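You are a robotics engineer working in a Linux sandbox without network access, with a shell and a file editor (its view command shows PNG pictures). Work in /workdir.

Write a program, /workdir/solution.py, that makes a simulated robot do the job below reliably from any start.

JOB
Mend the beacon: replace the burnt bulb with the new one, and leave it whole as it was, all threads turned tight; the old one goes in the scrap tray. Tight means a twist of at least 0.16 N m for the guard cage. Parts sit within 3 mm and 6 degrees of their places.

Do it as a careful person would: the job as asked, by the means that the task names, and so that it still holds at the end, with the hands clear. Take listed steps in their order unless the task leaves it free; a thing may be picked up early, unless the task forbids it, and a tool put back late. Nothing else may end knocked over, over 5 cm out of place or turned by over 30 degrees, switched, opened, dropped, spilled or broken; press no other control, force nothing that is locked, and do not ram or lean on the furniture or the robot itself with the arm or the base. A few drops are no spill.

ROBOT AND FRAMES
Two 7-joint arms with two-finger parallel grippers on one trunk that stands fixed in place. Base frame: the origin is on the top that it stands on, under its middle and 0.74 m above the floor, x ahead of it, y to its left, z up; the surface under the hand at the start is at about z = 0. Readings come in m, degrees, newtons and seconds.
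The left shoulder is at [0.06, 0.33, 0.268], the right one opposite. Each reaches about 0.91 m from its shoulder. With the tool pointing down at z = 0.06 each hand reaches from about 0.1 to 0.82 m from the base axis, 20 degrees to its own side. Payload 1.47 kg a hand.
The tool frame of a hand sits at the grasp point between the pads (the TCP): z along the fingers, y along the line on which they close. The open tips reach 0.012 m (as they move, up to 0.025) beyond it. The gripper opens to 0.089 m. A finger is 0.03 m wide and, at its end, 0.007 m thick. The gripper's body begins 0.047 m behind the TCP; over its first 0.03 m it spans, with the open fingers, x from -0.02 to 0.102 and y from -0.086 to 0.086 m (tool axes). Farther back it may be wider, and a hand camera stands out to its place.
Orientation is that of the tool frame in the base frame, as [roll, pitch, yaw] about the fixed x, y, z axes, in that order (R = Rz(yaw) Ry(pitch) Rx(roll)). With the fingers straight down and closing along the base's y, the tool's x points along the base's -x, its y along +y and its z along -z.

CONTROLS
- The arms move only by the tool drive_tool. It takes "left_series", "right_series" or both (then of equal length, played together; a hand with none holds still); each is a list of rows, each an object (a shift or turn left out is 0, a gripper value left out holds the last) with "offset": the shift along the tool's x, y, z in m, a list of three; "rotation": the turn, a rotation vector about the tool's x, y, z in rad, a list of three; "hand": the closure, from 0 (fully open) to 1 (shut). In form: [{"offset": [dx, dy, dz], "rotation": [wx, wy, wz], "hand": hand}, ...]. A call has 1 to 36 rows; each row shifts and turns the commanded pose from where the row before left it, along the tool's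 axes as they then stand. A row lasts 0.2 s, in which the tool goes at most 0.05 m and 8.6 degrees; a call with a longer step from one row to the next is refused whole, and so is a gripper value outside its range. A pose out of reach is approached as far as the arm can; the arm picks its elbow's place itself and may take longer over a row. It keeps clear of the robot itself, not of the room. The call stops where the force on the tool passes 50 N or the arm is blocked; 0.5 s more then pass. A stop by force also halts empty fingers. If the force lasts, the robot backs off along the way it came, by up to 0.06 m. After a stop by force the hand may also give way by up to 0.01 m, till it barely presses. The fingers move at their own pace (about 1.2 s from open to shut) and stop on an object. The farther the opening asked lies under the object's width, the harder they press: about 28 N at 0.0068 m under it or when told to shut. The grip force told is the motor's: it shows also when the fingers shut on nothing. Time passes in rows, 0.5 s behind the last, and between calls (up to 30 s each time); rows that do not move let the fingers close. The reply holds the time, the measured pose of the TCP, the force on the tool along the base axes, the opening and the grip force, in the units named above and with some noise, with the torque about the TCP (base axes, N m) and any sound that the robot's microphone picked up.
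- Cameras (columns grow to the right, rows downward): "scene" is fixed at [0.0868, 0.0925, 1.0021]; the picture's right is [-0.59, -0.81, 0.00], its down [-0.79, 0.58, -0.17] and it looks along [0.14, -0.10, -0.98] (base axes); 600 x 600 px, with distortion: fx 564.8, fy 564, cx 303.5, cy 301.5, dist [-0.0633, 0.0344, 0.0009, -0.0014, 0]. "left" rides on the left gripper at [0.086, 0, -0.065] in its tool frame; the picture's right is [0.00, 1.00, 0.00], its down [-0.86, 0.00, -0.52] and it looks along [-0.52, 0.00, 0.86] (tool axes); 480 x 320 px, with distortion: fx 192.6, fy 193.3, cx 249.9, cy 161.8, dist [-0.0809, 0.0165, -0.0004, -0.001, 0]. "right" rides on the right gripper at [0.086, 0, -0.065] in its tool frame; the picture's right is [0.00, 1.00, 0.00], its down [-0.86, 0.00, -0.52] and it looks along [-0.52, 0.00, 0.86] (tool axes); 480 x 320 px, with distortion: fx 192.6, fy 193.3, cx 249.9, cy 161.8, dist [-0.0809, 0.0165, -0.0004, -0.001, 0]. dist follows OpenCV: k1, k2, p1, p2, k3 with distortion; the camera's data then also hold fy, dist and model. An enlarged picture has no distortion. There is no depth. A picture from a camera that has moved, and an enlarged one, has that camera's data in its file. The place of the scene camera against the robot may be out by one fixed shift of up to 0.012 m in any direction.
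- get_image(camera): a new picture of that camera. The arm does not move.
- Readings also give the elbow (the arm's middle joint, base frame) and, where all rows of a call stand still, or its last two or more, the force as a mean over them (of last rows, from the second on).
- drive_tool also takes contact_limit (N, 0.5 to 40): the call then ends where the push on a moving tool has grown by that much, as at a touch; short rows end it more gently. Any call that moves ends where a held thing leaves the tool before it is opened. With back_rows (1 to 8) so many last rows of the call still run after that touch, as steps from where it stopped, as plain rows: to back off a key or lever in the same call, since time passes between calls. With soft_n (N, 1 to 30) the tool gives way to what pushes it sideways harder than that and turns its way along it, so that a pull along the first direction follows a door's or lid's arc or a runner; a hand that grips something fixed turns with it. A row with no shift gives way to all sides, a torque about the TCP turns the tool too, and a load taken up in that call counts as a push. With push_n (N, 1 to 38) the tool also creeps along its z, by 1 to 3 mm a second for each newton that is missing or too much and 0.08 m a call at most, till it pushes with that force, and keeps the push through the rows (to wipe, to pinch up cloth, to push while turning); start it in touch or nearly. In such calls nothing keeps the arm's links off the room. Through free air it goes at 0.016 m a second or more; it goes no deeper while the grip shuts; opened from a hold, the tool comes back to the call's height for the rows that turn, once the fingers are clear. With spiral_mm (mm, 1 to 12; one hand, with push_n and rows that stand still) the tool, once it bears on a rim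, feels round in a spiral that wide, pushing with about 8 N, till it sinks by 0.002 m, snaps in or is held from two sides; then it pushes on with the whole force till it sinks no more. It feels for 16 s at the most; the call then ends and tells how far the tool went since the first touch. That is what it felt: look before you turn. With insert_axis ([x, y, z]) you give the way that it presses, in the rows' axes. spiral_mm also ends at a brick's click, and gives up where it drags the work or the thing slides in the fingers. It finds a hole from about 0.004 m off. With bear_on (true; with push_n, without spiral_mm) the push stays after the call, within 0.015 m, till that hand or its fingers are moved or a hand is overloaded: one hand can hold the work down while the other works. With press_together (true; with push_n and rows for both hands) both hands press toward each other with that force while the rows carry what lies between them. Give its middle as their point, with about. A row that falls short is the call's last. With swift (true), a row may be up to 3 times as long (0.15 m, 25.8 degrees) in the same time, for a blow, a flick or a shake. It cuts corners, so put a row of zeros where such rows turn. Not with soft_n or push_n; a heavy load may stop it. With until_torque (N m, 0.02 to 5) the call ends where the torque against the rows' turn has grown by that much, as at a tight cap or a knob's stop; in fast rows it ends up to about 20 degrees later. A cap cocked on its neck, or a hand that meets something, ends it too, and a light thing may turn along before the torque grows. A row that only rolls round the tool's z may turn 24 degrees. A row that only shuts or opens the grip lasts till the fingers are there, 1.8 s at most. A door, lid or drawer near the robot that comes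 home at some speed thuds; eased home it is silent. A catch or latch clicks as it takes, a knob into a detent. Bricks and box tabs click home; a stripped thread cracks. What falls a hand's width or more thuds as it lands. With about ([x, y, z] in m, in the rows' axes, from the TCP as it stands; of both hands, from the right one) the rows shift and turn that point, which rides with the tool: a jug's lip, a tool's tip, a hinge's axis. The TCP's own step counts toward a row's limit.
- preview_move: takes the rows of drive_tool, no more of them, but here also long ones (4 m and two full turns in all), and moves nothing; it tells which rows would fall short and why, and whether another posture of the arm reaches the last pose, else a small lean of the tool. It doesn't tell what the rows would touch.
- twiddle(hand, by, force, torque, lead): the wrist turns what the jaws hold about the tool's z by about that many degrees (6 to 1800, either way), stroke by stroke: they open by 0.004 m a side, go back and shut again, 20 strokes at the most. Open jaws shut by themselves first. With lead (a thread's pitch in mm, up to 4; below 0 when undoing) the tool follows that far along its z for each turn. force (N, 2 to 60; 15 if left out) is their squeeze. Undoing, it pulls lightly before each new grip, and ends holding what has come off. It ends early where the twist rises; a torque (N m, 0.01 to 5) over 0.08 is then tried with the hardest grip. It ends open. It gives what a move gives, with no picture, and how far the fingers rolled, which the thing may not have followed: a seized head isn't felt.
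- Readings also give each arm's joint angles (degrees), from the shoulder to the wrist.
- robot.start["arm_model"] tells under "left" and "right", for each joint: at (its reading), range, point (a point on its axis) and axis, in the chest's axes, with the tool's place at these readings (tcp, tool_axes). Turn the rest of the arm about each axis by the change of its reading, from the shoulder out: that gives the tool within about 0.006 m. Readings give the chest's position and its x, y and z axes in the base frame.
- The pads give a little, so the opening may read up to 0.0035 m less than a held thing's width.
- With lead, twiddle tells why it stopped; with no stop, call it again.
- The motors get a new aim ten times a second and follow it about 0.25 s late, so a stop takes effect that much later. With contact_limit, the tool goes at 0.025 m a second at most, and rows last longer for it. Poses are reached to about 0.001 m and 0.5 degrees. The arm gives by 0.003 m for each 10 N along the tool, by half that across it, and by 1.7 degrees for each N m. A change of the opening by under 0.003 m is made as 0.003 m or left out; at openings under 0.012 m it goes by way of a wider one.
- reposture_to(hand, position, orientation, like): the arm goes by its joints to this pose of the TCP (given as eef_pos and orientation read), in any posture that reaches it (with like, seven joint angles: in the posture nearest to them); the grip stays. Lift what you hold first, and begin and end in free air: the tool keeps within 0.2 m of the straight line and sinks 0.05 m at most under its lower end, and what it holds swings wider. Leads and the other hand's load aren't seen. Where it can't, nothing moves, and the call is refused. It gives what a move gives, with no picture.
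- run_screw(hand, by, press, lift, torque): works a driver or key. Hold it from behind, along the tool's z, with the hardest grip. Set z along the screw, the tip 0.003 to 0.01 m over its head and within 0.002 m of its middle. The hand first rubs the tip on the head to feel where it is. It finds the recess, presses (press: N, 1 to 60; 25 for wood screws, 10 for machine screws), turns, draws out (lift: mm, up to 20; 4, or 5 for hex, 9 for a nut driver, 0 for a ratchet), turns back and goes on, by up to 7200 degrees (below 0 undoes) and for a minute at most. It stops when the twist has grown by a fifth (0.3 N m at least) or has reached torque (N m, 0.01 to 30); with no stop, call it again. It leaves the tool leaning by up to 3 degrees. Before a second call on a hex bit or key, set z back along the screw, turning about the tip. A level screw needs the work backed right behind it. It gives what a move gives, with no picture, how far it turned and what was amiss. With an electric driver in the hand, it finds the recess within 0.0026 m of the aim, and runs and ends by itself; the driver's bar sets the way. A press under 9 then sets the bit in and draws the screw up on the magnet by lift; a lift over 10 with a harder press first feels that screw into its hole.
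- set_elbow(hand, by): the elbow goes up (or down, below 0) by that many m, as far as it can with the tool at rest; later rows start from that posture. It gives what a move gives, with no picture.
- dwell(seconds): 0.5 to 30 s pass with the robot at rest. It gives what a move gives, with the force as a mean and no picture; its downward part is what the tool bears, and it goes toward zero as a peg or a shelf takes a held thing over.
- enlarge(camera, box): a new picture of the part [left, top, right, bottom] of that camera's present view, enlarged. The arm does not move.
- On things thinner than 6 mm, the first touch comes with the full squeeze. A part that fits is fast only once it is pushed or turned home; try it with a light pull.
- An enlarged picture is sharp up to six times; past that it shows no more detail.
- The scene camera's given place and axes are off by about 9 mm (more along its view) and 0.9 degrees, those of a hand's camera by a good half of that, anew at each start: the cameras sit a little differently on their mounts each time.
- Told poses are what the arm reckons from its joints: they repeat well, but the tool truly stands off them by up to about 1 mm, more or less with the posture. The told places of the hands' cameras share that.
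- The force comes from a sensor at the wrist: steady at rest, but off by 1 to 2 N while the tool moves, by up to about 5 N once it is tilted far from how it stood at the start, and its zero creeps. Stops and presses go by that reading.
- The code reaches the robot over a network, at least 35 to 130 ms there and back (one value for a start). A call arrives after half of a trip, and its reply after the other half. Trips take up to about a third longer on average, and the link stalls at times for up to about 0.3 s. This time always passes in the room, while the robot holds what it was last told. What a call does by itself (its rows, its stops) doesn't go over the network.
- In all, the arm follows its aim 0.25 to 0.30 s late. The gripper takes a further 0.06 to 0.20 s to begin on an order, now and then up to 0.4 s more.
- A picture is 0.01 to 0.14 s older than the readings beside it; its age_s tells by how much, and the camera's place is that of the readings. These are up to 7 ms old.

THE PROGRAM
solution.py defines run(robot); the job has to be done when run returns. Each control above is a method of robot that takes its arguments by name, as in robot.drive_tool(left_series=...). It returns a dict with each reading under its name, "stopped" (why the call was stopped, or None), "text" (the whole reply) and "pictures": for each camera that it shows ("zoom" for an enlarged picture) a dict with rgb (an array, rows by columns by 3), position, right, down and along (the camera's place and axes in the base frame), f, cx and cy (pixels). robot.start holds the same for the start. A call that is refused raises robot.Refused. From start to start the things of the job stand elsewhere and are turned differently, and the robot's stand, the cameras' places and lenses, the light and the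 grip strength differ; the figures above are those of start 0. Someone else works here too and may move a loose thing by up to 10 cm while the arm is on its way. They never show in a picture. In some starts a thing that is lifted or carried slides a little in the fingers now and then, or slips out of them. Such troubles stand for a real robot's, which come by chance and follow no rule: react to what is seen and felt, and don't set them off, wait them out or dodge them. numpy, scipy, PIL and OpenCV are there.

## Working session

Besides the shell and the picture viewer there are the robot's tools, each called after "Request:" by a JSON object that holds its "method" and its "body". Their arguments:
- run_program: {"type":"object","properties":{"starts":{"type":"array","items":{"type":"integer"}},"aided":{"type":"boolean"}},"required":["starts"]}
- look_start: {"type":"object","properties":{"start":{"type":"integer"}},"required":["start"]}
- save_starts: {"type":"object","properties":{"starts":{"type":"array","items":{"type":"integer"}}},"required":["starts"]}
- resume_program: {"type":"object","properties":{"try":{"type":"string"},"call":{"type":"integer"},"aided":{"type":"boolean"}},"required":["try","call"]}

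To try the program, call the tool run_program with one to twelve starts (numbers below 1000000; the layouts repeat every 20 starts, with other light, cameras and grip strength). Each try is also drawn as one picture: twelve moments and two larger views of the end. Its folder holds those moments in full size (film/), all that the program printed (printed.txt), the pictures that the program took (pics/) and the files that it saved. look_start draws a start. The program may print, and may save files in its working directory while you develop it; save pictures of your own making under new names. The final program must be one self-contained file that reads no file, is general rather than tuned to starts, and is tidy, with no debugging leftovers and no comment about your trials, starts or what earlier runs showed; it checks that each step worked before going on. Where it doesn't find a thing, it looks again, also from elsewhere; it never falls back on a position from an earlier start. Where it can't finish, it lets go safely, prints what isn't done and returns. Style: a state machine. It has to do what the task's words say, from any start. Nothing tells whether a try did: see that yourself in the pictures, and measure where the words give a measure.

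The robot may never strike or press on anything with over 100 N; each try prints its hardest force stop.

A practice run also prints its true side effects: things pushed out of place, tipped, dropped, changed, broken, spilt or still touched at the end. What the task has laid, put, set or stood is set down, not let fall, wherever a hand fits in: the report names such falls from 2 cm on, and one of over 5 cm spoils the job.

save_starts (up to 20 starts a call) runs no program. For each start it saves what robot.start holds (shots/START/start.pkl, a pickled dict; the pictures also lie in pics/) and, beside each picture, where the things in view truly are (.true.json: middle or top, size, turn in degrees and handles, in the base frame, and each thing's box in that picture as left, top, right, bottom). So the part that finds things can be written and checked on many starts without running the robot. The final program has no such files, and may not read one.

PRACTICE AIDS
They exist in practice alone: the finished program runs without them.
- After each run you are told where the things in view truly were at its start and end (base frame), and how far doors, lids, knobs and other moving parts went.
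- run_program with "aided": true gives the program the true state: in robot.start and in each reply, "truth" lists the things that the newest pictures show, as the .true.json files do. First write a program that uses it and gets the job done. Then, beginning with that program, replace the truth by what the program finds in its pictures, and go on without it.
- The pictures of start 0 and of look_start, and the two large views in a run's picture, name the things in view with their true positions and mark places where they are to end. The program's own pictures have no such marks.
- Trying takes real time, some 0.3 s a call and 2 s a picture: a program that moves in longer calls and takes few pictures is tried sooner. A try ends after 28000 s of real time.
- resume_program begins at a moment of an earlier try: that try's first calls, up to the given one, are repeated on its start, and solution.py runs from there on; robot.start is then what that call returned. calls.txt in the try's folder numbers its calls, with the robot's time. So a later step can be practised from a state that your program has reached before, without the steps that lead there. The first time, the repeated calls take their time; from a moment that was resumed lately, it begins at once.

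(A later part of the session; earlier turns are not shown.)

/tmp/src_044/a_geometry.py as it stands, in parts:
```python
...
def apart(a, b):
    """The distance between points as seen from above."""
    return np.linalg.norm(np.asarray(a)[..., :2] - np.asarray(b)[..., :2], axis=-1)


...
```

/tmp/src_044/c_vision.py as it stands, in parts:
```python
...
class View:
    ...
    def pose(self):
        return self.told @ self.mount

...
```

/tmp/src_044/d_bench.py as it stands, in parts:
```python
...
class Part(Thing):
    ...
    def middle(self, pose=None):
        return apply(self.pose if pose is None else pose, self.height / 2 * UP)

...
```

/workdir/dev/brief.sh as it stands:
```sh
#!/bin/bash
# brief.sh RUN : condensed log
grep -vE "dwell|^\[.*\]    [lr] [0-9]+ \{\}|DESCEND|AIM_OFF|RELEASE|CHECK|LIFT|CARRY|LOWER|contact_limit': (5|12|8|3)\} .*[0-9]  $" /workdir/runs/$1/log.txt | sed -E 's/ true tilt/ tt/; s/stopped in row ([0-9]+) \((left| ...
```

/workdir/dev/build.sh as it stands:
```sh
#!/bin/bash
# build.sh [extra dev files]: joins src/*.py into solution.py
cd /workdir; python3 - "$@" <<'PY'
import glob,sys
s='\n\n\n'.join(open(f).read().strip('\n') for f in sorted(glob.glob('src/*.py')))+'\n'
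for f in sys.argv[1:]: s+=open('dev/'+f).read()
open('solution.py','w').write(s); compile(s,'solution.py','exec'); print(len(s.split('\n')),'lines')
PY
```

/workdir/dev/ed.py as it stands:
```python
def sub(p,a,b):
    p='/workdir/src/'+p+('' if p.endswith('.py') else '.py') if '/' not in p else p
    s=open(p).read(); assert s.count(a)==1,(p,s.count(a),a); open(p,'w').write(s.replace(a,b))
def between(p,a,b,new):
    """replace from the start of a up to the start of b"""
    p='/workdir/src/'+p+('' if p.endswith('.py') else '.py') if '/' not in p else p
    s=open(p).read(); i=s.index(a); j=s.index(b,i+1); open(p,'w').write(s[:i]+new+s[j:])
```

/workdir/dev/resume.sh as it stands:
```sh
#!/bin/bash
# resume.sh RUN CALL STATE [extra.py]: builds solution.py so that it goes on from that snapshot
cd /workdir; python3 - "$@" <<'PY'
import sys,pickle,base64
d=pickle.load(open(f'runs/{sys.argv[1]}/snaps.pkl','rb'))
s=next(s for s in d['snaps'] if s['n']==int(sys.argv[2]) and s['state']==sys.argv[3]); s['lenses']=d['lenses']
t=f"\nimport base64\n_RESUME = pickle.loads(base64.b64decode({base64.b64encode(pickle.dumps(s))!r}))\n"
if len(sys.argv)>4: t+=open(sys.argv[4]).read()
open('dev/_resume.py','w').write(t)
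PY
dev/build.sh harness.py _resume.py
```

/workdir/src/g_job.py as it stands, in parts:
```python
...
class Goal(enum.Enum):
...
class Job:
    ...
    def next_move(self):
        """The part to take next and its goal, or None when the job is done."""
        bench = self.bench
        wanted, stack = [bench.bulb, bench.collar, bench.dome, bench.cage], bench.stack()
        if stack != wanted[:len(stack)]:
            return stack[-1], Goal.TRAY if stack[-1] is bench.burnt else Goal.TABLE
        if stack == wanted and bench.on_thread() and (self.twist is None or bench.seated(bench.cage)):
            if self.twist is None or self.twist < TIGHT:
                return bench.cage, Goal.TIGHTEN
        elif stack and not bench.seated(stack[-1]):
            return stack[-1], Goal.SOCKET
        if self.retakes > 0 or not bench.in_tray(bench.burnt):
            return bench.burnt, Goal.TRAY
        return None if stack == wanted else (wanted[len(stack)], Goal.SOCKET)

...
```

View /workdir/my/z.png

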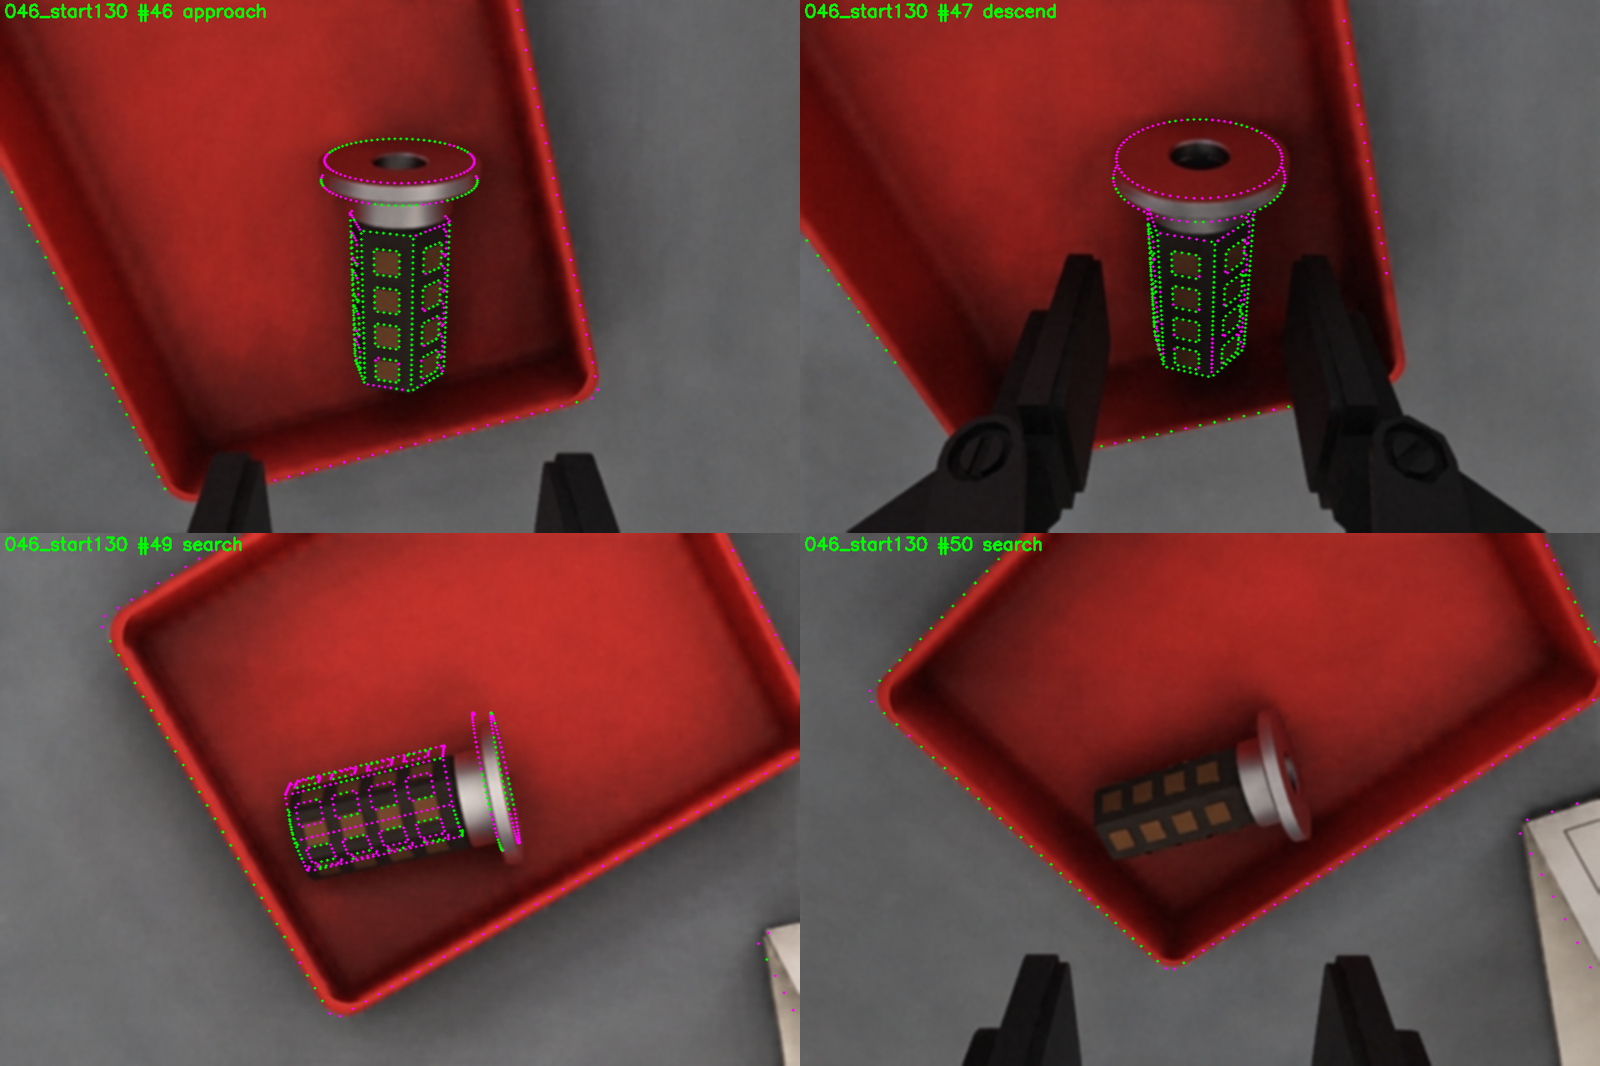

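```bash
cd /workdir/dev && python3 - <<'E'
from ed import *
sub('g_job','''        if stack != wanted[:len(stack)]:
''','''        for part in wanted:
            if apart(part.middle(), bench.tray.pose[:3, 3]) < 0.08:     # it has fallen into the tray
                return part, Goal.TABLE
        if stack != wanted[:len(stack)]:
''')
E
cd /workdir; cat dev/more.py; dev/resume.sh 046_start136 106 search; grep -n "^10[5-7] " runs/046_start136/calls.txt; grep -E "^\[10[0-7] " runs/046_start136/log.txt | cut -c1-120; sed -n 98,112p runs/046_start136/calls.txt
```

```text
MAX_MOVES = 32
1839 lines
105:105 222.4 s drive_tool
106:106 224.5 s drive_tool
107:107 224.7 s preview_move
[100  215.9] DROP dome (288.2 105.1 194.2) tilt 24.0 yaw -91 ERR (-0.8 5.1 25.2) true tilt 0 yaw -90.0
[101  217.2]    l 1 {} p=(289.6 100.2 208.2) F=[-0.1, 0.0, -0.5] Tz=-0.01 w=0.0596 j7=107.4 e=0.41  ['heard: thud, thud'
[102  218.3]    dwell (289.6 100.2 208.2) (420.3 -579.8 359.2)
[104  220.9] UPSET dome TABLE left elbow (-99.0 123.9 412.0) the part has left the fingers
[104  220.9] RECOVER dome TABLE left elbow (-99.0 123.9 412.0)
[106  224.5] SEARCH dome TABLE left elbow (-92.8 130.3 427.1)
98 212.7 s preview_move
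99 214.0 s drive_tool
100 215.9 s drive_tool
101 217.2 s drive_tool
102 218.3 s dwell
103 219.6 s drive_tool
104 220.9 s drive_tool
105 222.4 s drive_tool
106 224.5 s drive_tool
107 224.7 s preview_move
108 227.0 s drive_tool
109 227.1 s enlarge
110 228.8 s preview_move
111 230.5 s drive_tool
112 230.7 s enlarge
```

Request:
{"method": "resume_program", "body": {"try": "046_start136", "call": 106, "aided": true}}

```text
start 136: the program ran to its end; ended at 806 s after 291 calls; force stops 0; side effects: none; picture: runs/047_start136/film.png
truly, at the start (base frame, m): bulb middle [0.173, 0.122, 0.029], turned 135.0 degrees; beacon dome middle [0.29, 0.1, 0.095], turned -90.0 degrees; guard cage middle [0.29, 0.1, 0.106], turned -90.0 degrees; scrap tray top [0.3, -0.13, 0.004], turned -90.0 degrees; scrap tray middle [0.3, -0.13, 0.015], turned -90.0 degrees
truly, at the end (base frame, m): bulb middle [0.29, 0.1, 0.087], turned 149.0 degrees; beacon dome middle [0.29, 0.1, 0.095], turned -27.0 degrees; guard cage middle [0.29, 0.1, 0.106], turned -25.0 degrees; burnt bulb middle [0.299, -0.131, 0.033], turned -90.0 degrees; scrap tray top [0.298, -0.139, 0.004], turned -92.0 degrees; box of beacon domes middle [0.68, 0.7, 0.05], turned -87.0 degrees; box of spare seals middle [0.695, -0.535, 0.03], turned -86.0 degrees
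The beacon is mended; the cage was turned to 0.29 N m.
```

```bash
cd /workdir && dev/build.sh harness.py drops.py
```

```text
1860 lines
```

Request:
{"method": "run_program", "body": {"starts": [142,143,144,145,146,147,148,149,150,151,152,153], "aided": true}}

```text
start 142: the program ran to its end; ended at 565 s after 314 calls; force stops 0; side effects: none; picture: runs/048_start142/film.png
truly, at the start (base frame, m): bulb middle [0.175, 0.163, 0.029], turned 152.0 degrees; beacon dome middle [0.29, 0.1, 0.095], turned -90.0 degrees; guard cage middle [0.29, 0.1, 0.106], turned -90.0 degrees; scrap tray top [0.3, -0.13, 0.004], turned -90.0 degrees; leaflet middle [0.521, 0.143, 0.133], turned -100.0 degrees; scrap tray middle [0.3, -0.13, 0.015], turned -90.0 degrees
truly, at the end (base frame, m): bulb middle [0.29, 0.1, 0.087], turned 149.0 degrees; beacon dome middle [0.291, 0.1, 0.095], turned -90.0 degrees; guard cage middle [0.29, 0.1, 0.106], turned -87.0 degrees; burnt bulb middle [0.301, -0.128, 0.033], turned -90.0 degrees; scrap tray top [0.3, -0.13, 0.004], turned -90.0 degrees; box of beacon domes middle [0.68, 0.7, 0.05], turned -87.0 degrees; box of spare seals middle [0.695, -0.535, 0.03], turned -86.0 degrees
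The beacon is mended; the cage was turned to 0.30 N m.

start 143: the program ran to its end; ended at 722 s after 409 calls; force stops 0; side effects: none; picture: runs/048_start143/film.png
truly, at the start (base frame, m): bulb middle [0.405, -0.032, 0.029], turned 116.0 degrees; beacon dome middle [0.29, -0.05, 0.095], turned -90.0 degrees; guard cage middle [0.29, -0.05, 0.106], turned -90.0 degrees; scrap tray top [0.3, -0.28, 0.004], turned -90.0 degrees; leaflet middle [0.623, -0.122, 0.133], turned -85.0 degrees; scrap tray middle [0.3, -0.28, 0.015], turned -90.0 degrees
truly, at the end (base frame, m): bulb middle [0.29, -0.05, 0.087], turned 91.0 degrees; beacon dome middle [0.291, -0.05, 0.095], turned -92.0 degrees; guard cage middle [0.29, -0.05, 0.106], turned -29.0 degrees; burnt bulb middle [0.301, -0.281, 0.033], turned -90.0 degrees; scrap tray top [0.3, -0.28, 0.004], turned -90.0 degrees; box of beacon domes middle [0.68, 0.55, 0.05], turned -87.0 degrees; box of spare seals middle [0.695, -0.685, 0.03], turned -86.0 degrees
The beacon is mended; the cage was turned to 0.29 N m.

start 144: the program ran to its end; ended at 638 s after 354 calls; force stops 0; side effects: none; picture: runs/048_start144/film.png
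truly, at the start (base frame, m): bulb middle [0.241, 0.221, 0.029], turned -78.0 degrees; beacon dome middle [0.34, 0.15, 0.095], turned -90.0 degrees; guard cage middle [0.34, 0.15, 0.106], turned -90.0 degrees; scrap tray top [0.35, -0.08, 0.004], turned -90.0 degrees; leaflet middle [0.599, 0.176, 0.133], turned -77.0 degrees; scrap tray middle [0.35, -0.08, 0.015], turned -90.0 degrees
truly, at the end (base frame, m): bulb middle [0.34, 0.15, 0.087], turned -91.0 degrees; beacon dome middle [0.34, 0.151, 0.095], turned 13.0 degrees; guard cage middle [0.34, 0.15, 0.106], turned -87.0 degrees; burnt bulb middle [0.349, -0.081, 0.033], turned -90.0 degrees; scrap tray top [0.35, -0.08, 0.004], turned -90.0 degrees
The beacon is mended; the cage was turned to 0.29 N m.

start 145: the program ran to its end; ended at 655 s after 368 calls; force stops 0; side effects: none; picture: runs/048_start145/film.png
truly, at the start (base frame, m): bulb middle [0.46, 0.185, 0.029], turned -139.0 degrees; beacon dome middle [0.34, 0.15, 0.095], turned -90.0 degrees; guard cage middle [0.34, 0.15, 0.106], turned -90.0 degrees; scrap tray top [0.35, -0.08, 0.004], turned -90.0 degrees; scrap tray middle [0.35, -0.08, 0.015], turned -90.0 degrees; leaflet middle [0.633, 0.18, 0.133], turned -94.0 degrees
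truly, at the end (base frame, m): bulb middle [0.34, 0.15, 0.087], turned -150.0 degrees; beacon dome middle [0.34, 0.15, 0.095], turned -169.0 degrees; guard cage middle [0.34, 0.15, 0.106], turned -25.0 degrees; burnt bulb middle [0.349, -0.08, 0.033], turned -90.0 degrees; scrap tray top [0.35, -0.08, 0.004], turned -90.0 degrees
The beacon is mended; the cage was turned to 0.29 N m.

start 146: the program ran to its end; ended at 1195 s after 666 calls; force stops 0; side effects: none; picture: runs/048_start146/film.png
truly, at the start (base frame, m): bulb middle [0.258, 0.187, 0.029], turned 70.0 degrees; beacon dome middle [0.29, 0.0, 0.095], turned -90.0 degrees; guard cage middle [0.29, 0.0, 0.106], turned -90.0 degrees; scrap tray top [0.3, -0.23, 0.004], turned -90.0 degrees; leaflet middle [0.588, -0.1, 0.133], turned -75.0 degrees; scrap tray middle [0.3, -0.23, 0.015], turned -90.0 degrees
truly, at the end (base frame, m): bulb middle [0.29, 0.0, 0.087], turned 89.0 degrees; beacon dome middle [0.29, 0.0, 0.095], turned -90.0 degrees; guard cage middle [0.29, 0.0, 0.106], turned -24.0 degrees; burnt bulb middle [0.3, -0.231, 0.033], turned -90.0 degrees; scrap tray top [0.3, -0.23, 0.004], turned -90.0 degrees; box of beacon domes middle [0.68, 0.6, 0.05], turned -87.0 degrees; box of spare seals middle [0.695, -0.635, 0.03], turned -86.0 degrees
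The beacon is mended; the cage was turned to 0.29 N m.

start 147: the program ran to its end; ended at 789 s after 394 calls; force stops 0; side effects: none; picture: runs/048_start147/film.png
truly, at the start (base frame, m): bulb middle [0.18, 0.124, 0.029], turned -97.0 degrees; beacon dome middle [0.29, 0.0, 0.095], turned -90.0 degrees; guard cage middle [0.29, 0.0, 0.106], turned -90.0 degrees; scrap tray top [0.3, -0.23, 0.004], turned -90.0 degrees; scrap tray middle [0.3, -0.23, 0.015], turned -90.0 degrees; leaflet middle [0.581, 0.05, 0.133], turned -102.0 degrees
truly, at the end (base frame, m): bulb middle [0.29, 0.0, 0.087], turned -89.0 degrees; beacon dome middle [0.291, 0.0, 0.095], turned -91.0 degrees; guard cage middle [0.29, 0.0, 0.106], turned -25.0 degrees; burnt bulb middle [0.3, -0.23, 0.033], turned -90.0 degrees; scrap tray top [0.3, -0.23, 0.004], turned -90.0 degrees; box of beacon domes middle [0.68, 0.6, 0.05], turned -87.0 degrees; box of spare seals middle [0.695, -0.635, 0.03], turned -86.0 degrees
The beacon is mended; the cage was turned to 0.30 N m.

start 148: the program ran to its end; ended at 576 s after 278 calls; force stops 0; side effects: none; picture: runs/048_start148/film.png
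truly, at the start (base frame, m): bulb middle [0.292, 0.124, 0.029], turned -24.0 degrees; beacon dome middle [0.29, -0.05, 0.095], turned -90.0 degrees; guard cage middle [0.29, -0.05, 0.106], turned -90.0 degrees; scrap tray top [0.3, -0.28, 0.004], turned -90.0 degrees; scrap tray middle [0.3, -0.28, 0.015], turned -90.0 degrees; leaflet middle [0.551, -0.103, 0.133], turned -78.0 degrees
truly, at the end (base frame, m): bulb middle [0.292, 0.124, 0.029], turned -24.0 degrees; holding collar middle [0.29, -0.05, 0.075], turned -90.0 degrees; beacon dome middle [0.51, 0.156, 0.026], turned -129.0 degrees; guard cage middle [0.361, 0.241, 0.048], turned -43.0 degrees; burnt bulb middle [0.29, -0.05, 0.087], turned -90.0 degrees; scrap tray top [0.3, -0.28, 0.004], turned -90.0 degrees; box of beacon domes middle [0.68, 0.55, 0.05], turned -87.0 degrees; box of spare seals middle [0.695, -0.685, 0.03], turned -86.0 degrees
Stopped, as the dome was not found. Not done: scrap the burnt bulb, fit the new bulb, fit the holding collar, fit the dome, fit the guard cage, tighten the cage.

start 149: the program ran to its end; ended at 1019 s after 516 calls; force stops 0; side effects: none; picture: runs/048_start149/film.png
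truly, at the start (base frame, m): bulb middle [0.134, 0.002, 0.029], turned 58.0 degrees; beacon dome middle [0.29, -0.05, 0.095], turned -90.0 degrees; guard cage middle [0.29, -0.05, 0.106], turned -90.0 degrees; scrap tray top [0.3, -0.28, 0.004], turned -90.0 degrees; leaflet middle [0.539, -0.031, 0.133], turned -94.0 degrees; scrap tray middle [0.3, -0.28, 0.015], turned -90.0 degrees
truly, at the end (base frame, m): bulb middle [0.289, -0.05, 0.087], turned 30.0 degrees; beacon dome middle [0.29, -0.05, 0.095], turned -145.0 degrees; guard cage middle [0.29, -0.05, 0.106], turned -24.0 degrees; burnt bulb middle [0.3, -0.281, 0.033], turned -90.0 degrees; scrap tray top [0.3, -0.28, 0.004], turned -90.0 degrees; box of beacon domes middle [0.68, 0.55, 0.05], turned -87.0 degrees; box of spare seals middle [0.695, -0.685, 0.03], turned -86.0 degrees
The beacon is mended; the cage was turned to 0.29 N m.

start 150: the program ran to its end; ended at 490 s after 240 calls; force stops 0; side effects: bn dome on the floor; picture: runs/048_start150/film.png
truly, at the start (base frame, m): bulb middle [0.188, 0.041, 0.029], turned 149.0 degrees; beacon dome middle [0.34, 0.05, 0.095], turned -90.0 degrees; guard cage middle [0.34, 0.05, 0.106], turned -90.0 degrees; scrap tray top [0.35, -0.18, 0.004], turned -90.0 degrees; leaflet middle [0.606, 0.032, 0.133], turned -108.0 degrees; scrap tray middle [0.35, -0.18, 0.015], turned -90.0 degrees
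truly, at the end (base frame, m): bulb middle [0.188, 0.041, 0.029], turned 149.0 degrees; beacon dome middle [0.45, 0.822, -0.714], turned -39.0 degrees; guard cage middle [0.341, 0.26, 0.048], turned -53.0 degrees; scrap tray top [0.35, -0.18, 0.004], turned -90.0 degrees; box of beacon domes middle [0.73, 0.65, 0.05], turned -87.0 degrees
Stopped, as the dome was not found. Not done: scrap the burnt bulb, fit the new bulb, fit the holding collar, fit the dome, fit the guard cage, tighten the cage.

start 151: the program ran to its end; ended at 659 s after 379 calls; force stops 0; side effects: none; picture: runs/048_start151/film.png
truly, at the start (base frame, m): bulb middle [0.223, 0.144, 0.029], turned 124.0 degrees; beacon dome middle [0.34, 0.05, 0.095], turned -90.0 degrees; guard cage middle [0.34, 0.05, 0.106], turned -90.0 degrees; scrap tray top [0.35, -0.18, 0.004], turned -90.0 degrees; leaflet middle [0.613, -0.042, 0.133], turned -106.0 degrees; scrap tray middle [0.35, -0.18, 0.015], turned -90.0 degrees
truly, at the end (base frame, m): bulb middle [0.34, 0.05, 0.087], turned 149.0 degrees; beacon dome middle [0.341, 0.05, 0.095], turned 52.0 degrees; guard cage middle [0.34, 0.05, 0.106], turned -87.0 degrees; burnt bulb middle [0.351, -0.18, 0.033], turned -90.0 degrees; scrap tray top [0.35, -0.18, 0.004], turned -90.0 degrees; box of beacon domes middle [0.73, 0.65, 0.05], turned -87.0 degrees
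The beacon is mended; the cage was turned to 0.29 N m.

start 152: the program ran to its end; ended at 757 s after 378 calls; force stops 0; side effects: none; picture: runs/048_start152/film.png
truly, at the start (base frame, m): bulb middle [0.19, 0.141, 0.029], turned 59.0 degrees; beacon dome middle [0.34, 0.15, 0.095], turned -90.0 degrees; guard cage middle [0.34, 0.15, 0.106], turned -90.0 degrees; scrap tray top [0.35, -0.08, 0.004], turned -90.0 degrees; leaflet middle [0.538, 0.286, 0.133], turned -92.0 degrees; scrap tray middle [0.35, -0.08, 0.015], turned -90.0 degrees
truly, at the end (base frame, m): bulb middle [0.34, 0.15, 0.087], turned 31.0 degrees; beacon dome middle [0.34, 0.149, 0.095], turned -89.0 degrees; guard cage middle [0.34, 0.15, 0.106], turned -145.0 degrees; burnt bulb middle [0.35, -0.08, 0.033], turned -90.0 degrees; scrap tray top [0.35, -0.08, 0.004], turned -90.0 degrees; leaflet middle [0.538, 0.286, 0.133], turned -92.0 degrees
The beacon is mended; the cage was turned to 0.29 N m.

start 153: the program ran to its end; ended at 668 s after 369 calls; force stops 0; side effects: none; picture: runs/048_start153/film.png
truly, at the start (base frame, m): bulb middle [0.208, 0.239, 0.029], turned 135.0 degrees; beacon dome middle [0.34, 0.05, 0.095], turned -90.0 degrees; guard cage middle [0.34, 0.05, 0.106], turned -90.0 degrees; scrap tray top [0.35, -0.18, 0.004], turned -90.0 degrees; scrap tray middle [0.35, -0.18, 0.015], turned -90.0 degrees; leaflet middle [0.648, 0.019, 0.133], turned -105.0 degrees
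truly, at the end (base frame, m): bulb middle [0.34, 0.051, 0.087], turned 149.0 degrees; beacon dome middle [0.34, 0.049, 0.095], turned -83.0 degrees; guard cage middle [0.34, 0.05, 0.106], turned -25.0 degrees; burnt bulb middle [0.35, -0.181, 0.033], turned -180.0 degrees; scrap tray top [0.35, -0.18, 0.004], turned -90.0 degrees; box of beacon domes middle [0.73, 0.65, 0.05], turned -87.0 degrees
The beacon is mended; the cage was turned to 0.30 N m.
```

```bash
cd /workdir; python3 dev/odd.py 048 330; dev/brief.sh 048_start148 230 | awk -F'[][]' '{split($2,a," "); if (a[1]>=95) print}' | grep -vE "confirm.* 0\.[0-2][0-9] " | cut -c1-200 | head -80
```

```text
048_start142 t=565.4 moves 10 upsets 2 handovers 0 twist 0.3 trouble None cpu 50
    77:DROP cage; 81:UPSET cage  the part has left the fingers; 83:SEARCH cage; 88:confirm#20 cage 0.3 err165.8; 89:confirm#21 cage 0.37 err2.2; 144:DROP burnt bulb; 148:UPSET burnt bulb  the part has left the fingers; 150:SEARCH burnt bulb; 154:confirm#33 burnt bulb 0.62 err3.4; 155:confirm#34 burnt bulb 0.24 err0.0; 156:confirm#35
048_start143 t=721.9 moves 14 upsets 2 handovers 0 twist 0.29 trouble None cpu 63
    88:DROP cage; 92:UPSET cage  the part has left the fingers; 94:SEARCH cage; 98:confirm#20 cage 0.54 err5.8; 99:confirm#21 cage 0.53 err5.7; 222:DROP collar; 226:UPSET collar  the part has left the fingers; 228:SEARCH collar; 232:confirm#50 collar 0.3 err8.3; 233:confirm#51 collar 0.36 err8.1; 248:SEARCH collar; 269:slid collar -
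048_start144 t=638.0 moves 11 upsets 2 handovers 0 twist 0.29 trouble None cpu 71
    115:DROP collar; 119:UPSET collar  the part has left the fingers; 121:SEARCH collar; 208:DROP dome (285.8; 212:UPSET dome SOCKET  the part has left the fingers; 214:SEARCH dome SOCKET; 218:confirm#47 dome 0.3 err212.8; 219:confirm#48 dome 0.28 err213.3; 220:confirm#49 dome 0.63 err224.3; 221:confirm#50 dome 0.3 err208.7; 222:con
048_start145 t=655.0 moves 12 upsets 3 handovers 0 twist 0.29000000000000004 trouble None cpu 86
    73:DROP cage; 77:UPSET cage  the part has left the fingers; 79:SEARCH cage; 83:confirm#17 cage 0.47 err1.5; 84:confirm#18 cage 0.18 err97.4; 85:confirm#19 cage 0.16 err94.0; 86:confirm#20 cage 0.37 err1.3; 87:confirm#21 cage 0.17 err131.0; 88:confirm#22 cage 0.18 err135.1; 207:UPSET dome SOCKET  the part has left the fingers; 20
048_start146 t=1194.9 moves 28 upsets 2 handovers 2 twist 0.29000000000000004 trouble None cpu 111
    124:slid collar 5mm sw0; 144:in_hand#31 burnt bulb 0.53 err1.9; 165:DROP new bulb; 169:UPSET new bulb  the part has left the fingers; 171:SEARCH new bulb; 175:confirm#38 new bulb 0.38 err1.2; 176:confirm#39 new bulb 0.24 err223.0; 177:confirm#40 new bulb 0.27 err127.1; 178:confirm#41 new bulb 0.2 err194.5; 179:confirm#42 new bul
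048_start147 t=789.4 moves 13 upsets 2 handovers 0 twist 0.3 trouble None cpu 178
    222:DROP cage; 226:UPSET cage  the part has left the fingers; 228:SEARCH cage; 232:confirm#52 cage 0.42 err1.0; 233:confirm#53 cage 0.17 err128.7; 234:confirm#54 cage 0.28 err2.6; 235:confirm#55 cage 0.17 err138.0; 236:confirm#56 cage 0.18 err12.9; 254:DROP cage; 258:UPSET cage  the part has left the fingers; 260:SEARCH cage; 26
048_start148 t=575.6 moves 2 upsets 1 handovers 0 twist None trouble the dome was not found cpu 183
    95:DROP dome (464.5; 99:UPSET dome TABLE  the part has left the fingers; 101:SEARCH dome TABLE; 105:confirm#22 dome 0.21 err29.6; 106:confirm#23 dome 0.4 err20.3; 107:confirm#24 dome 0.22 err11.5; 108:confirm#25 dome 0.48 err3.0; 109:confirm#26 dome 0.49 err16.6; 110:confirm#27 dome 0.24 err18.9; 116:pinpoint#29 dome 0.27 err16.
048_start149 t=1018.7 moves 17 upsets 2 handovers 2 twist 0.29 trouble None cpu 230
    73:DROP cage; 77:UPSET cage  the part has left the fingers; 79:SEARCH cage; 83:confirm#18 cage 0.41 err198.6; 84:confirm#19 cage 0.22 err31.8; 85:confirm#20 cage 0.21 err31.0; 86:confirm#21 cage 0.56 err4.0; 87:confirm#22 cage 0.56 err4.1; 88:confirm#23 cage 0.41 err211.1; 100:pinpoint#27 cage 0.22 err214.0; 106:pinpoint#29 cage
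048_start150 t=489.6 moves 2 upsets 1 handovers 0 twist None trouble the dome was not found cpu 154
    97:DROP dome (374.0; 101:UPSET dome TABLE  the part has left the fingers; 103:SEARCH dome TABLE; 110:confirm#22 dome 0.28 err1230.8; 111:confirm#23 dome 0.28 err1221.5; 112:confirm#24 dome 0.27 err1262.5; 113:confirm#25 dome 0.66 err1269.2; 114:confirm#26 dome 0.7 err1266.9; 115:confirm#27 dome 0.6 err1216.0; 122:pinpoint#29 dom
048_start151 t=658.5 moves 12 upsets 2 handovers 0 twist 0.29 trouble None cpu 73
    210:DROP dome (223.7; 214:UPSET dome SOCKET  the part has left the fingers; 216:SEARCH dome SOCKET; 220:confirm#50 dome 0.27 err25.4; 221:confirm#51 dome 0.19 err112.4; 222:confirm#52 dome 0.48 err1.7; 223:confirm#53 dome 0.27 err16.3; 224:confirm#54 dome 0.26 err111.8; 240:slid dome -25mm sw75; 243:DROP dome (198.7; 247:UPSET d
048_start152 t=757.0 moves 12 upsets 2 handovers 0 twist 0.29000000000000004 trouble None cpu 139
    159:slid new bulb 9mm sw0; 206:spiral; 222:DROP cage; 226:UPSET cage  the part has left the fingers; 228:SEARCH cage; 232:confirm#50 cage 0.41 err204.1; 233:confirm#51 cage 0.23 err18.5; 234:confirm#52 cage 0.24 err31.1; 235:confirm#53 cage 0.5 err4.9; 236:confirm#54 cage 0.47 err5.2; 237:confirm#55 cage 0.24 err38.0; 250:pinpoi
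048_start153 t=667.6 moves 12 upsets 3 handovers 0 twist 0.30000000000000004 trouble None cpu 66
    90:UPSET dome TABLE  the part has left the fingers; 92:SEARCH dome TABLE; 159:DROP burnt bulb; 163:UPSET burnt bulb  the part has left the fingers; 165:SEARCH burnt bulb; 169:confirm#35 burnt bulb 0.39 err20.5; 170:confirm#36 burnt bulb 0.42 err21.1; 171:confirm#37 burnt bulb 0.37 err22.7; 173:confirm#39 burnt bulb 0.31 err0.0; 
[ 95  174.0] DROP dome (464.5 191.2 189.6) tilt 0.2 yaw -97 ERR (174.5 241.2 23.6) tt 0 yaw -90.0
[ 99  178.5] UPSET dome TABLE left elbow (80.0 324.9 565.0) the part has left the fingers
[ 99  178.5] RECOVER dome TABLE left elbow (80.0 324.9 565.0)
[101  181.8] SEARCH dome TABLE left elbow (65.8 329.1 566.1)
[104  188.2]   candidates #21 0.2s dome [0] 0.47 (505.8 181.9 37.0) tilt 2.8 yaw -0 ERR (-4.2 25.9 11.0) tt 90 yaw -129.0 | 0.41 (492.8 159.8 37.0) tilt 1.0 yaw 0 ERR (-17.2 3.8 11.0) true tilt 90 yaw
[106  188.2]   confirm #23 0.1s dome 0.40 (493.2 159.2 37.0) tilt 2.8 yaw -0 ERR (-16.8 3.2 11.0) tt 90 yaw -129.0
[107  188.2]   candidates #24 1.1s dome [90, 180] 0.60 (506.7 155.6 25.7) tilt 86.7 yaw -40 ERR (-3.3 -0.4 -0.3) tt 90 yaw -129.0 | 0.48 (490.9 153.5 26.0) tilt 90.2 yaw 51 ERR (-19.1 -2.5 0.0) true t
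[108  188.2]   confirm #25 0.1s dome 0.48 (507.1 156.7 25.7) tilt 86.2 yaw -38 ERR (-2.9 0.7 -0.3) tt 90 yaw -129.0
[109  188.2]   confirm #26 0.1s dome 0.49 (493.8 152.5 26.1) tilt 91.0 yaw 51 ERR (-16.2 -3.5 0.1) tt 90 yaw -129.0
[116  201.8]   pinpoint #29 5.5s dome 0.27 (495.1 151.1 22.8) tilt 85.4 yaw -129 ERR (-14.9 -4.9 -3.2) tt 90 yaw -129.0
[122  216.6]   pinpoint #31 6.3s dome 0.35 (509.4 156.1 24.7) tilt 89.9 yaw -136 ERR (-0.6 0.1 -1.3) tt 90 yaw -129.0
[128  232.2]   pinpoint #33 7.4s dome 0.49 (509.1 156.2 24.5) tilt 89.0 yaw -41 ERR (-0.9 0.2 -1.5) tt 90 yaw -129.0
[131  242.6]   candidates #34 0.2s dome [0] 0.59 (506.7 158.3 36.9) tilt 3.3 yaw -0 ERR (-3.3 2.3 10.9) tt 90 yaw -129.0 | 0.49 (498.5 164.6 37.0) tilt 2.8 yaw -0 ERR (-11.5 8.6 11.0) true tilt 90 yaw
[133  242.6]   candidates #36 2.5s dome [90, 180] 0.63 (508.2 156.7 25.6) tilt 90.6 yaw 139 ERR (-1.8 0.7 -0.4) tt 90 yaw -129.0 | 0.52 (501.0 162.4 25.6) tilt 89.8 yaw 138 ERR (-9.0 6.4 -0.4) true ti
[134  242.6]   confirm #37 0.1s dome 0.51 (509.1 157.1 25.4) tilt 89.1 yaw -39 ERR (-0.9 1.1 -0.6) tt 90 yaw -129.0
[135  242.6]   confirm #38 0.1s dome 0.33 (501.4 163.6 25.6) tilt 89.5 yaw 142 ERR (-8.6 7.6 -0.4) tt 90 yaw -129.0
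[136  242.6]   confirm #39 0.1s dome 0.52 (498.7 148.9 26.0) tilt 85.7 yaw -129 ERR (-11.3 -7.1 0.0) tt 90 yaw -129.0
[142  261.3]   pinpoint #41 6.0s dome 0.26 (498.0 149.7 21.4) tilt 91.1 yaw 53 ERR (-12.0 -6.3 -4.6) tt 90 yaw -129.0
[148  277.0]   pinpoint #43 5.8s dome 0.30 (509.1 156.0 24.2) tilt 89.1 yaw -39 ERR (-0.9 0.0 -1.8) tt 90 yaw -129.0
[154  292.3]   pinpoint #45 7.1s dome 0.42 (509.2 156.0 24.5) tilt 89.2 yaw -42 ERR (-0.8 -0.0 -1.5) tt 90 yaw -129.0
[157  303.1]   candidates #46 0.3s dome [0] 0.31 (334.0 -245.0 37.0) tilt 0.2 yaw -0 ERR (-176.0 -401.0 11.0) tt 90 yaw -129.0 | 0.28 (510.4 140.2 37.0) tilt 0.5 yaw -0 ERR (0.4 -15.8 11.0) true tilt 
[160  303.1]   candidates #49 4.9s dome [90, 180] 0.48 (496.7 142.5 26.1) tilt 91.8 yaw -69 ERR (-13.3 -13.5 0.1) tt 90 yaw -129.0 | 0.48 (269.7 -232.6 26.0) tilt 90.1 yaw -90 ERR (-240.3 -388.6 -0.0)
[161  303.1]   confirm #50 0.1s dome 0.54 (495.9 141.8 26.2) tilt 87.1 yaw 111 ERR (-14.1 -14.2 0.2) tt 90 yaw -129.0
[162  303.1]   confirm #51 0.1s dome 0.30 (270.4 -230.1 26.0) tilt 90.1 yaw -90 ERR (-239.6 -386.1 -0.0) tt 90 yaw -129.0
[163  303.1]   confirm #52 0.1s dome 0.55 (496.2 141.9 26.2) tilt 87.0 yaw 111 ERR (-13.8 -14.1 0.2) tt 90 yaw -129.0
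[169  322.5]   pinpoint #54 5.6s dome 0.36 (504.9 154.2 23.2) tilt 115.7 yaw -76 ERR (-5.1 -1.8 -2.8) tt 90 yaw -129.0
[175  338.7]   pinpoint #56 5.2s dome 0.24 (504.2 158.6 28.4) tilt 55.8 yaw 137 ERR (-5.8 2.6 2.4) tt 90 yaw -129.0
[179  353.5]   candidates #57 0.6s dome [0] 0.64 (337.7 -230.5 37.0) tilt 0.2 yaw 0 ERR (-172.3 -386.5 11.0) tt 90 yaw -129.0 | 0.49 (503.4 172.2 37.0) tilt 1.0 yaw 0 ERR (-6.6 16.2 11.0) true tilt 90
[180  353.5]   confirm #58 0.1s dome 0.43 (334.5 -220.9 37.0) tilt 0.3 yaw -0 ERR (-175.5 -376.9 11.0) tt 90 yaw -129.0
[181  353.5]   confirm #59 0.1s dome 0.32 (525.4 151.8 37.0) tilt 1.3 yaw -0 ERR (15.4 -4.2 11.0) tt 90 yaw -129.0
[182  353.5]   confirm #60 0.2s dome 0.33 (502.0 173.0 37.0) tilt 3.5 yaw 0 ERR (-8.0 17.0 11.0) tt 90 yaw -129.0
[182  353.5]   candidates #60 4.2s dome [90, 180] 0.71 (506.2 160.6 26.0) tilt 90.1 yaw -33 ERR (-3.8 4.6 -0.0) tt 90 yaw -129.0 | 0.62 (337.7 -232.4 26.0) tilt 90.1 yaw -79 ERR (-172.3 -388.4 -0.0) t
[183  353.5]   confirm #61 0.1s dome 0.60 (507.8 156.9 25.7) tilt 89.4 yaw 142 ERR (-2.2 0.9 -0.3) tt 90 yaw -129.0
[184  353.5]   confirm #62 0.2s dome 0.34 (337.9 -232.6 26.0) tilt 90.1 yaw -77 ERR (-172.1 -388.6 -0.0) tt 90 yaw -129.0
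[185  353.5]   confirm #63 0.1s dome 0.34 (503.7 158.1 26.0) tilt 89.9 yaw 174 ERR (-6.3 2.1 0.0) tt 90 yaw -129.0
[191  371.4]   pinpoint #65 6.7s dome 0.32 (509.0 156.1 24.1) tilt 89.2 yaw 141 ERR (-1.0 0.1 -1.9) tt 90 yaw -129.0
[197  388.2]   pinpoint #67 6.7s dome 0.40 (322.4 -233.4 21.8) tilt 88.1 yaw -179 ERR (-187.6 -389.4 -4.2) tt 90 yaw -129.0
[204  408.9]   pinpoint #69 6.2s dome 0.16 (506.9 153.4 21.7) tilt 81.0 yaw 162 ERR (-3.1 -2.6 -4.3) tt 90 yaw -129.0
[210  425.3]   pinpoint #71 7.3s dome 0.40 (321.6 -237.8 11.3) tilt 88.2 yaw 180 ERR (-188.4 -393.8 -14.7) tt 90 yaw -129.0
[216  445.9]   candidates #72 0.1s dome [0] 
[216  445.9]   candidates #72 1.8s dome [90, 180] 
[222  459.1]   candidates #73 0.4s dome [0] 0.31 (328.0 -311.4 37.0) tilt 0.3 yaw -0 ERR (-182.0 -467.4 11.0) tt 90 yaw -129.0 | 0.29 (278.7 -246.5 37.0) tilt 1.0 yaw -0 ERR (-231.3 -402.5 11.0) true 
[224  459.1]   candidates #75 4.7s dome [90, 180] 0.68 (323.2 -240.7 26.0) tilt 83.7 yaw -89 ERR (-186.8 -396.7 -0.0) tt 90 yaw -129.0 | 0.61 (267.6 -241.1 26.0) tilt 83.9 yaw -91 ERR (-242.4 -397.1 -
[225  459.1]   confirm #76 0.1s dome 0.65 (325.4 -238.9 26.0) tilt 82.4 yaw -90 ERR (-184.6 -394.9 -0.0) tt 90 yaw -129.0
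[226  459.1]   confirm #77 0.1s dome 0.52 (273.5 -239.8 26.0) tilt 83.7 yaw -90 ERR (-236.5 -395.8 -0.0) tt 90 yaw -129.0
[227  459.1]   confirm #78 0.1s dome 0.52 (273.7 -239.8 26.0) tilt 83.7 yaw -90 ERR (-236.3 -395.8 -0.0) tt 90 yaw -129.0
[233  473.8]   pinpoint #80 9.8s dome 0.46 (329.2 -240.7 14.9) tilt 120.9 yaw 90 ERR (-180.8 -396.7 -11.1) tt 90 yaw -129.0
[239  490.3]   pinpoint #82 8.4s dome 0.44 (268.7 -241.2 15.9) tilt 120.8 yaw 90 ERR (-241.3 -397.2 -10.1) tt 90 yaw -129.0
[245  505.2]   pinpoint #84 8.2s dome 0.45 (270.0 -240.7 14.8) tilt 121.1 yaw 90 ERR (-240.0 -396.7 -11.2) tt 90 yaw -129.0
[249  518.1]   candidates #85 0.3s dome [0] 0.37 (275.6 -244.1 37.0) tilt 1.8 yaw -0 ERR (-234.4 -400.1 11.0) tt 90 yaw -129.0 | 0.36 (325.3 -326.9 37.0) tilt 1.3 yaw 0 ERR (-184.7 -482.9 11.0) true t
[252  518.1]   candidates #88 2.8s dome [90, 180] 0.52 (330.3 -315.2 26.0) tilt 90.2 yaw -89 ERR (-179.7 -471.2 0.0) tt 90 yaw -129.0 | 0.51 (268.2 -315.4 26.0) tilt 90.6 yaw -91 ERR (-241.8 -471.4 0.
[253  518.1]   confirm #89 0.1s dome 0.63 (330.2 -314.4 26.0) tilt 91.6 yaw -90 ERR (-179.8 -470.4 0.0) tt 90 yaw -129.0
[254  518.1]   confirm #90 0.1s dome 0.62 (267.5 -314.8 26.0) tilt 91.6 yaw -90 ERR (-242.5 -470.8 0.0) tt 90 yaw -129.0
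[255  518.1]   confirm #91 0.1s dome 0.42 (285.1 -321.9 26.0) tilt 90.2 yaw 180 ERR (-224.9 -477.9 0.0) tt 90 yaw -129.0
[261  530.8]   pinpoint #93 6.5s dome 0.43 (330.9 -317.0 29.6) tilt 102.9 yaw -90 ERR (-179.1 -473.0 3.6) tt 90 yaw -129.0
[267  544.1]   pinpoint #95 5.7s dome 0.31 (260.2 -315.5 13.4) tilt 87.9 yaw 89 ERR (-249.8 -471.5 -12.6) tt 90 yaw -129.0
[273  556.2]   pinpoint #97 6.1s dome 0.30 (266.9 -316.6 18.8) tilt 86.6 yaw 90 ERR (-243.1 -472.6 -7.2) tt 90 yaw -129.0
[273  556.2] GIVE_UP dome TABLE left elbow (172.0 90.0 405.2) the dome was not found
[273  556.2] RETIRE dome TABLE left elbow (172.0 90.0 405.2)
[278  575.6] REPORT dome TABLE left elbow (65.9 345.1 565.0)
[278  575.6] END moves 2 upsets 1 handovers 0 twist None trouble the dome was not found cpu 183
```

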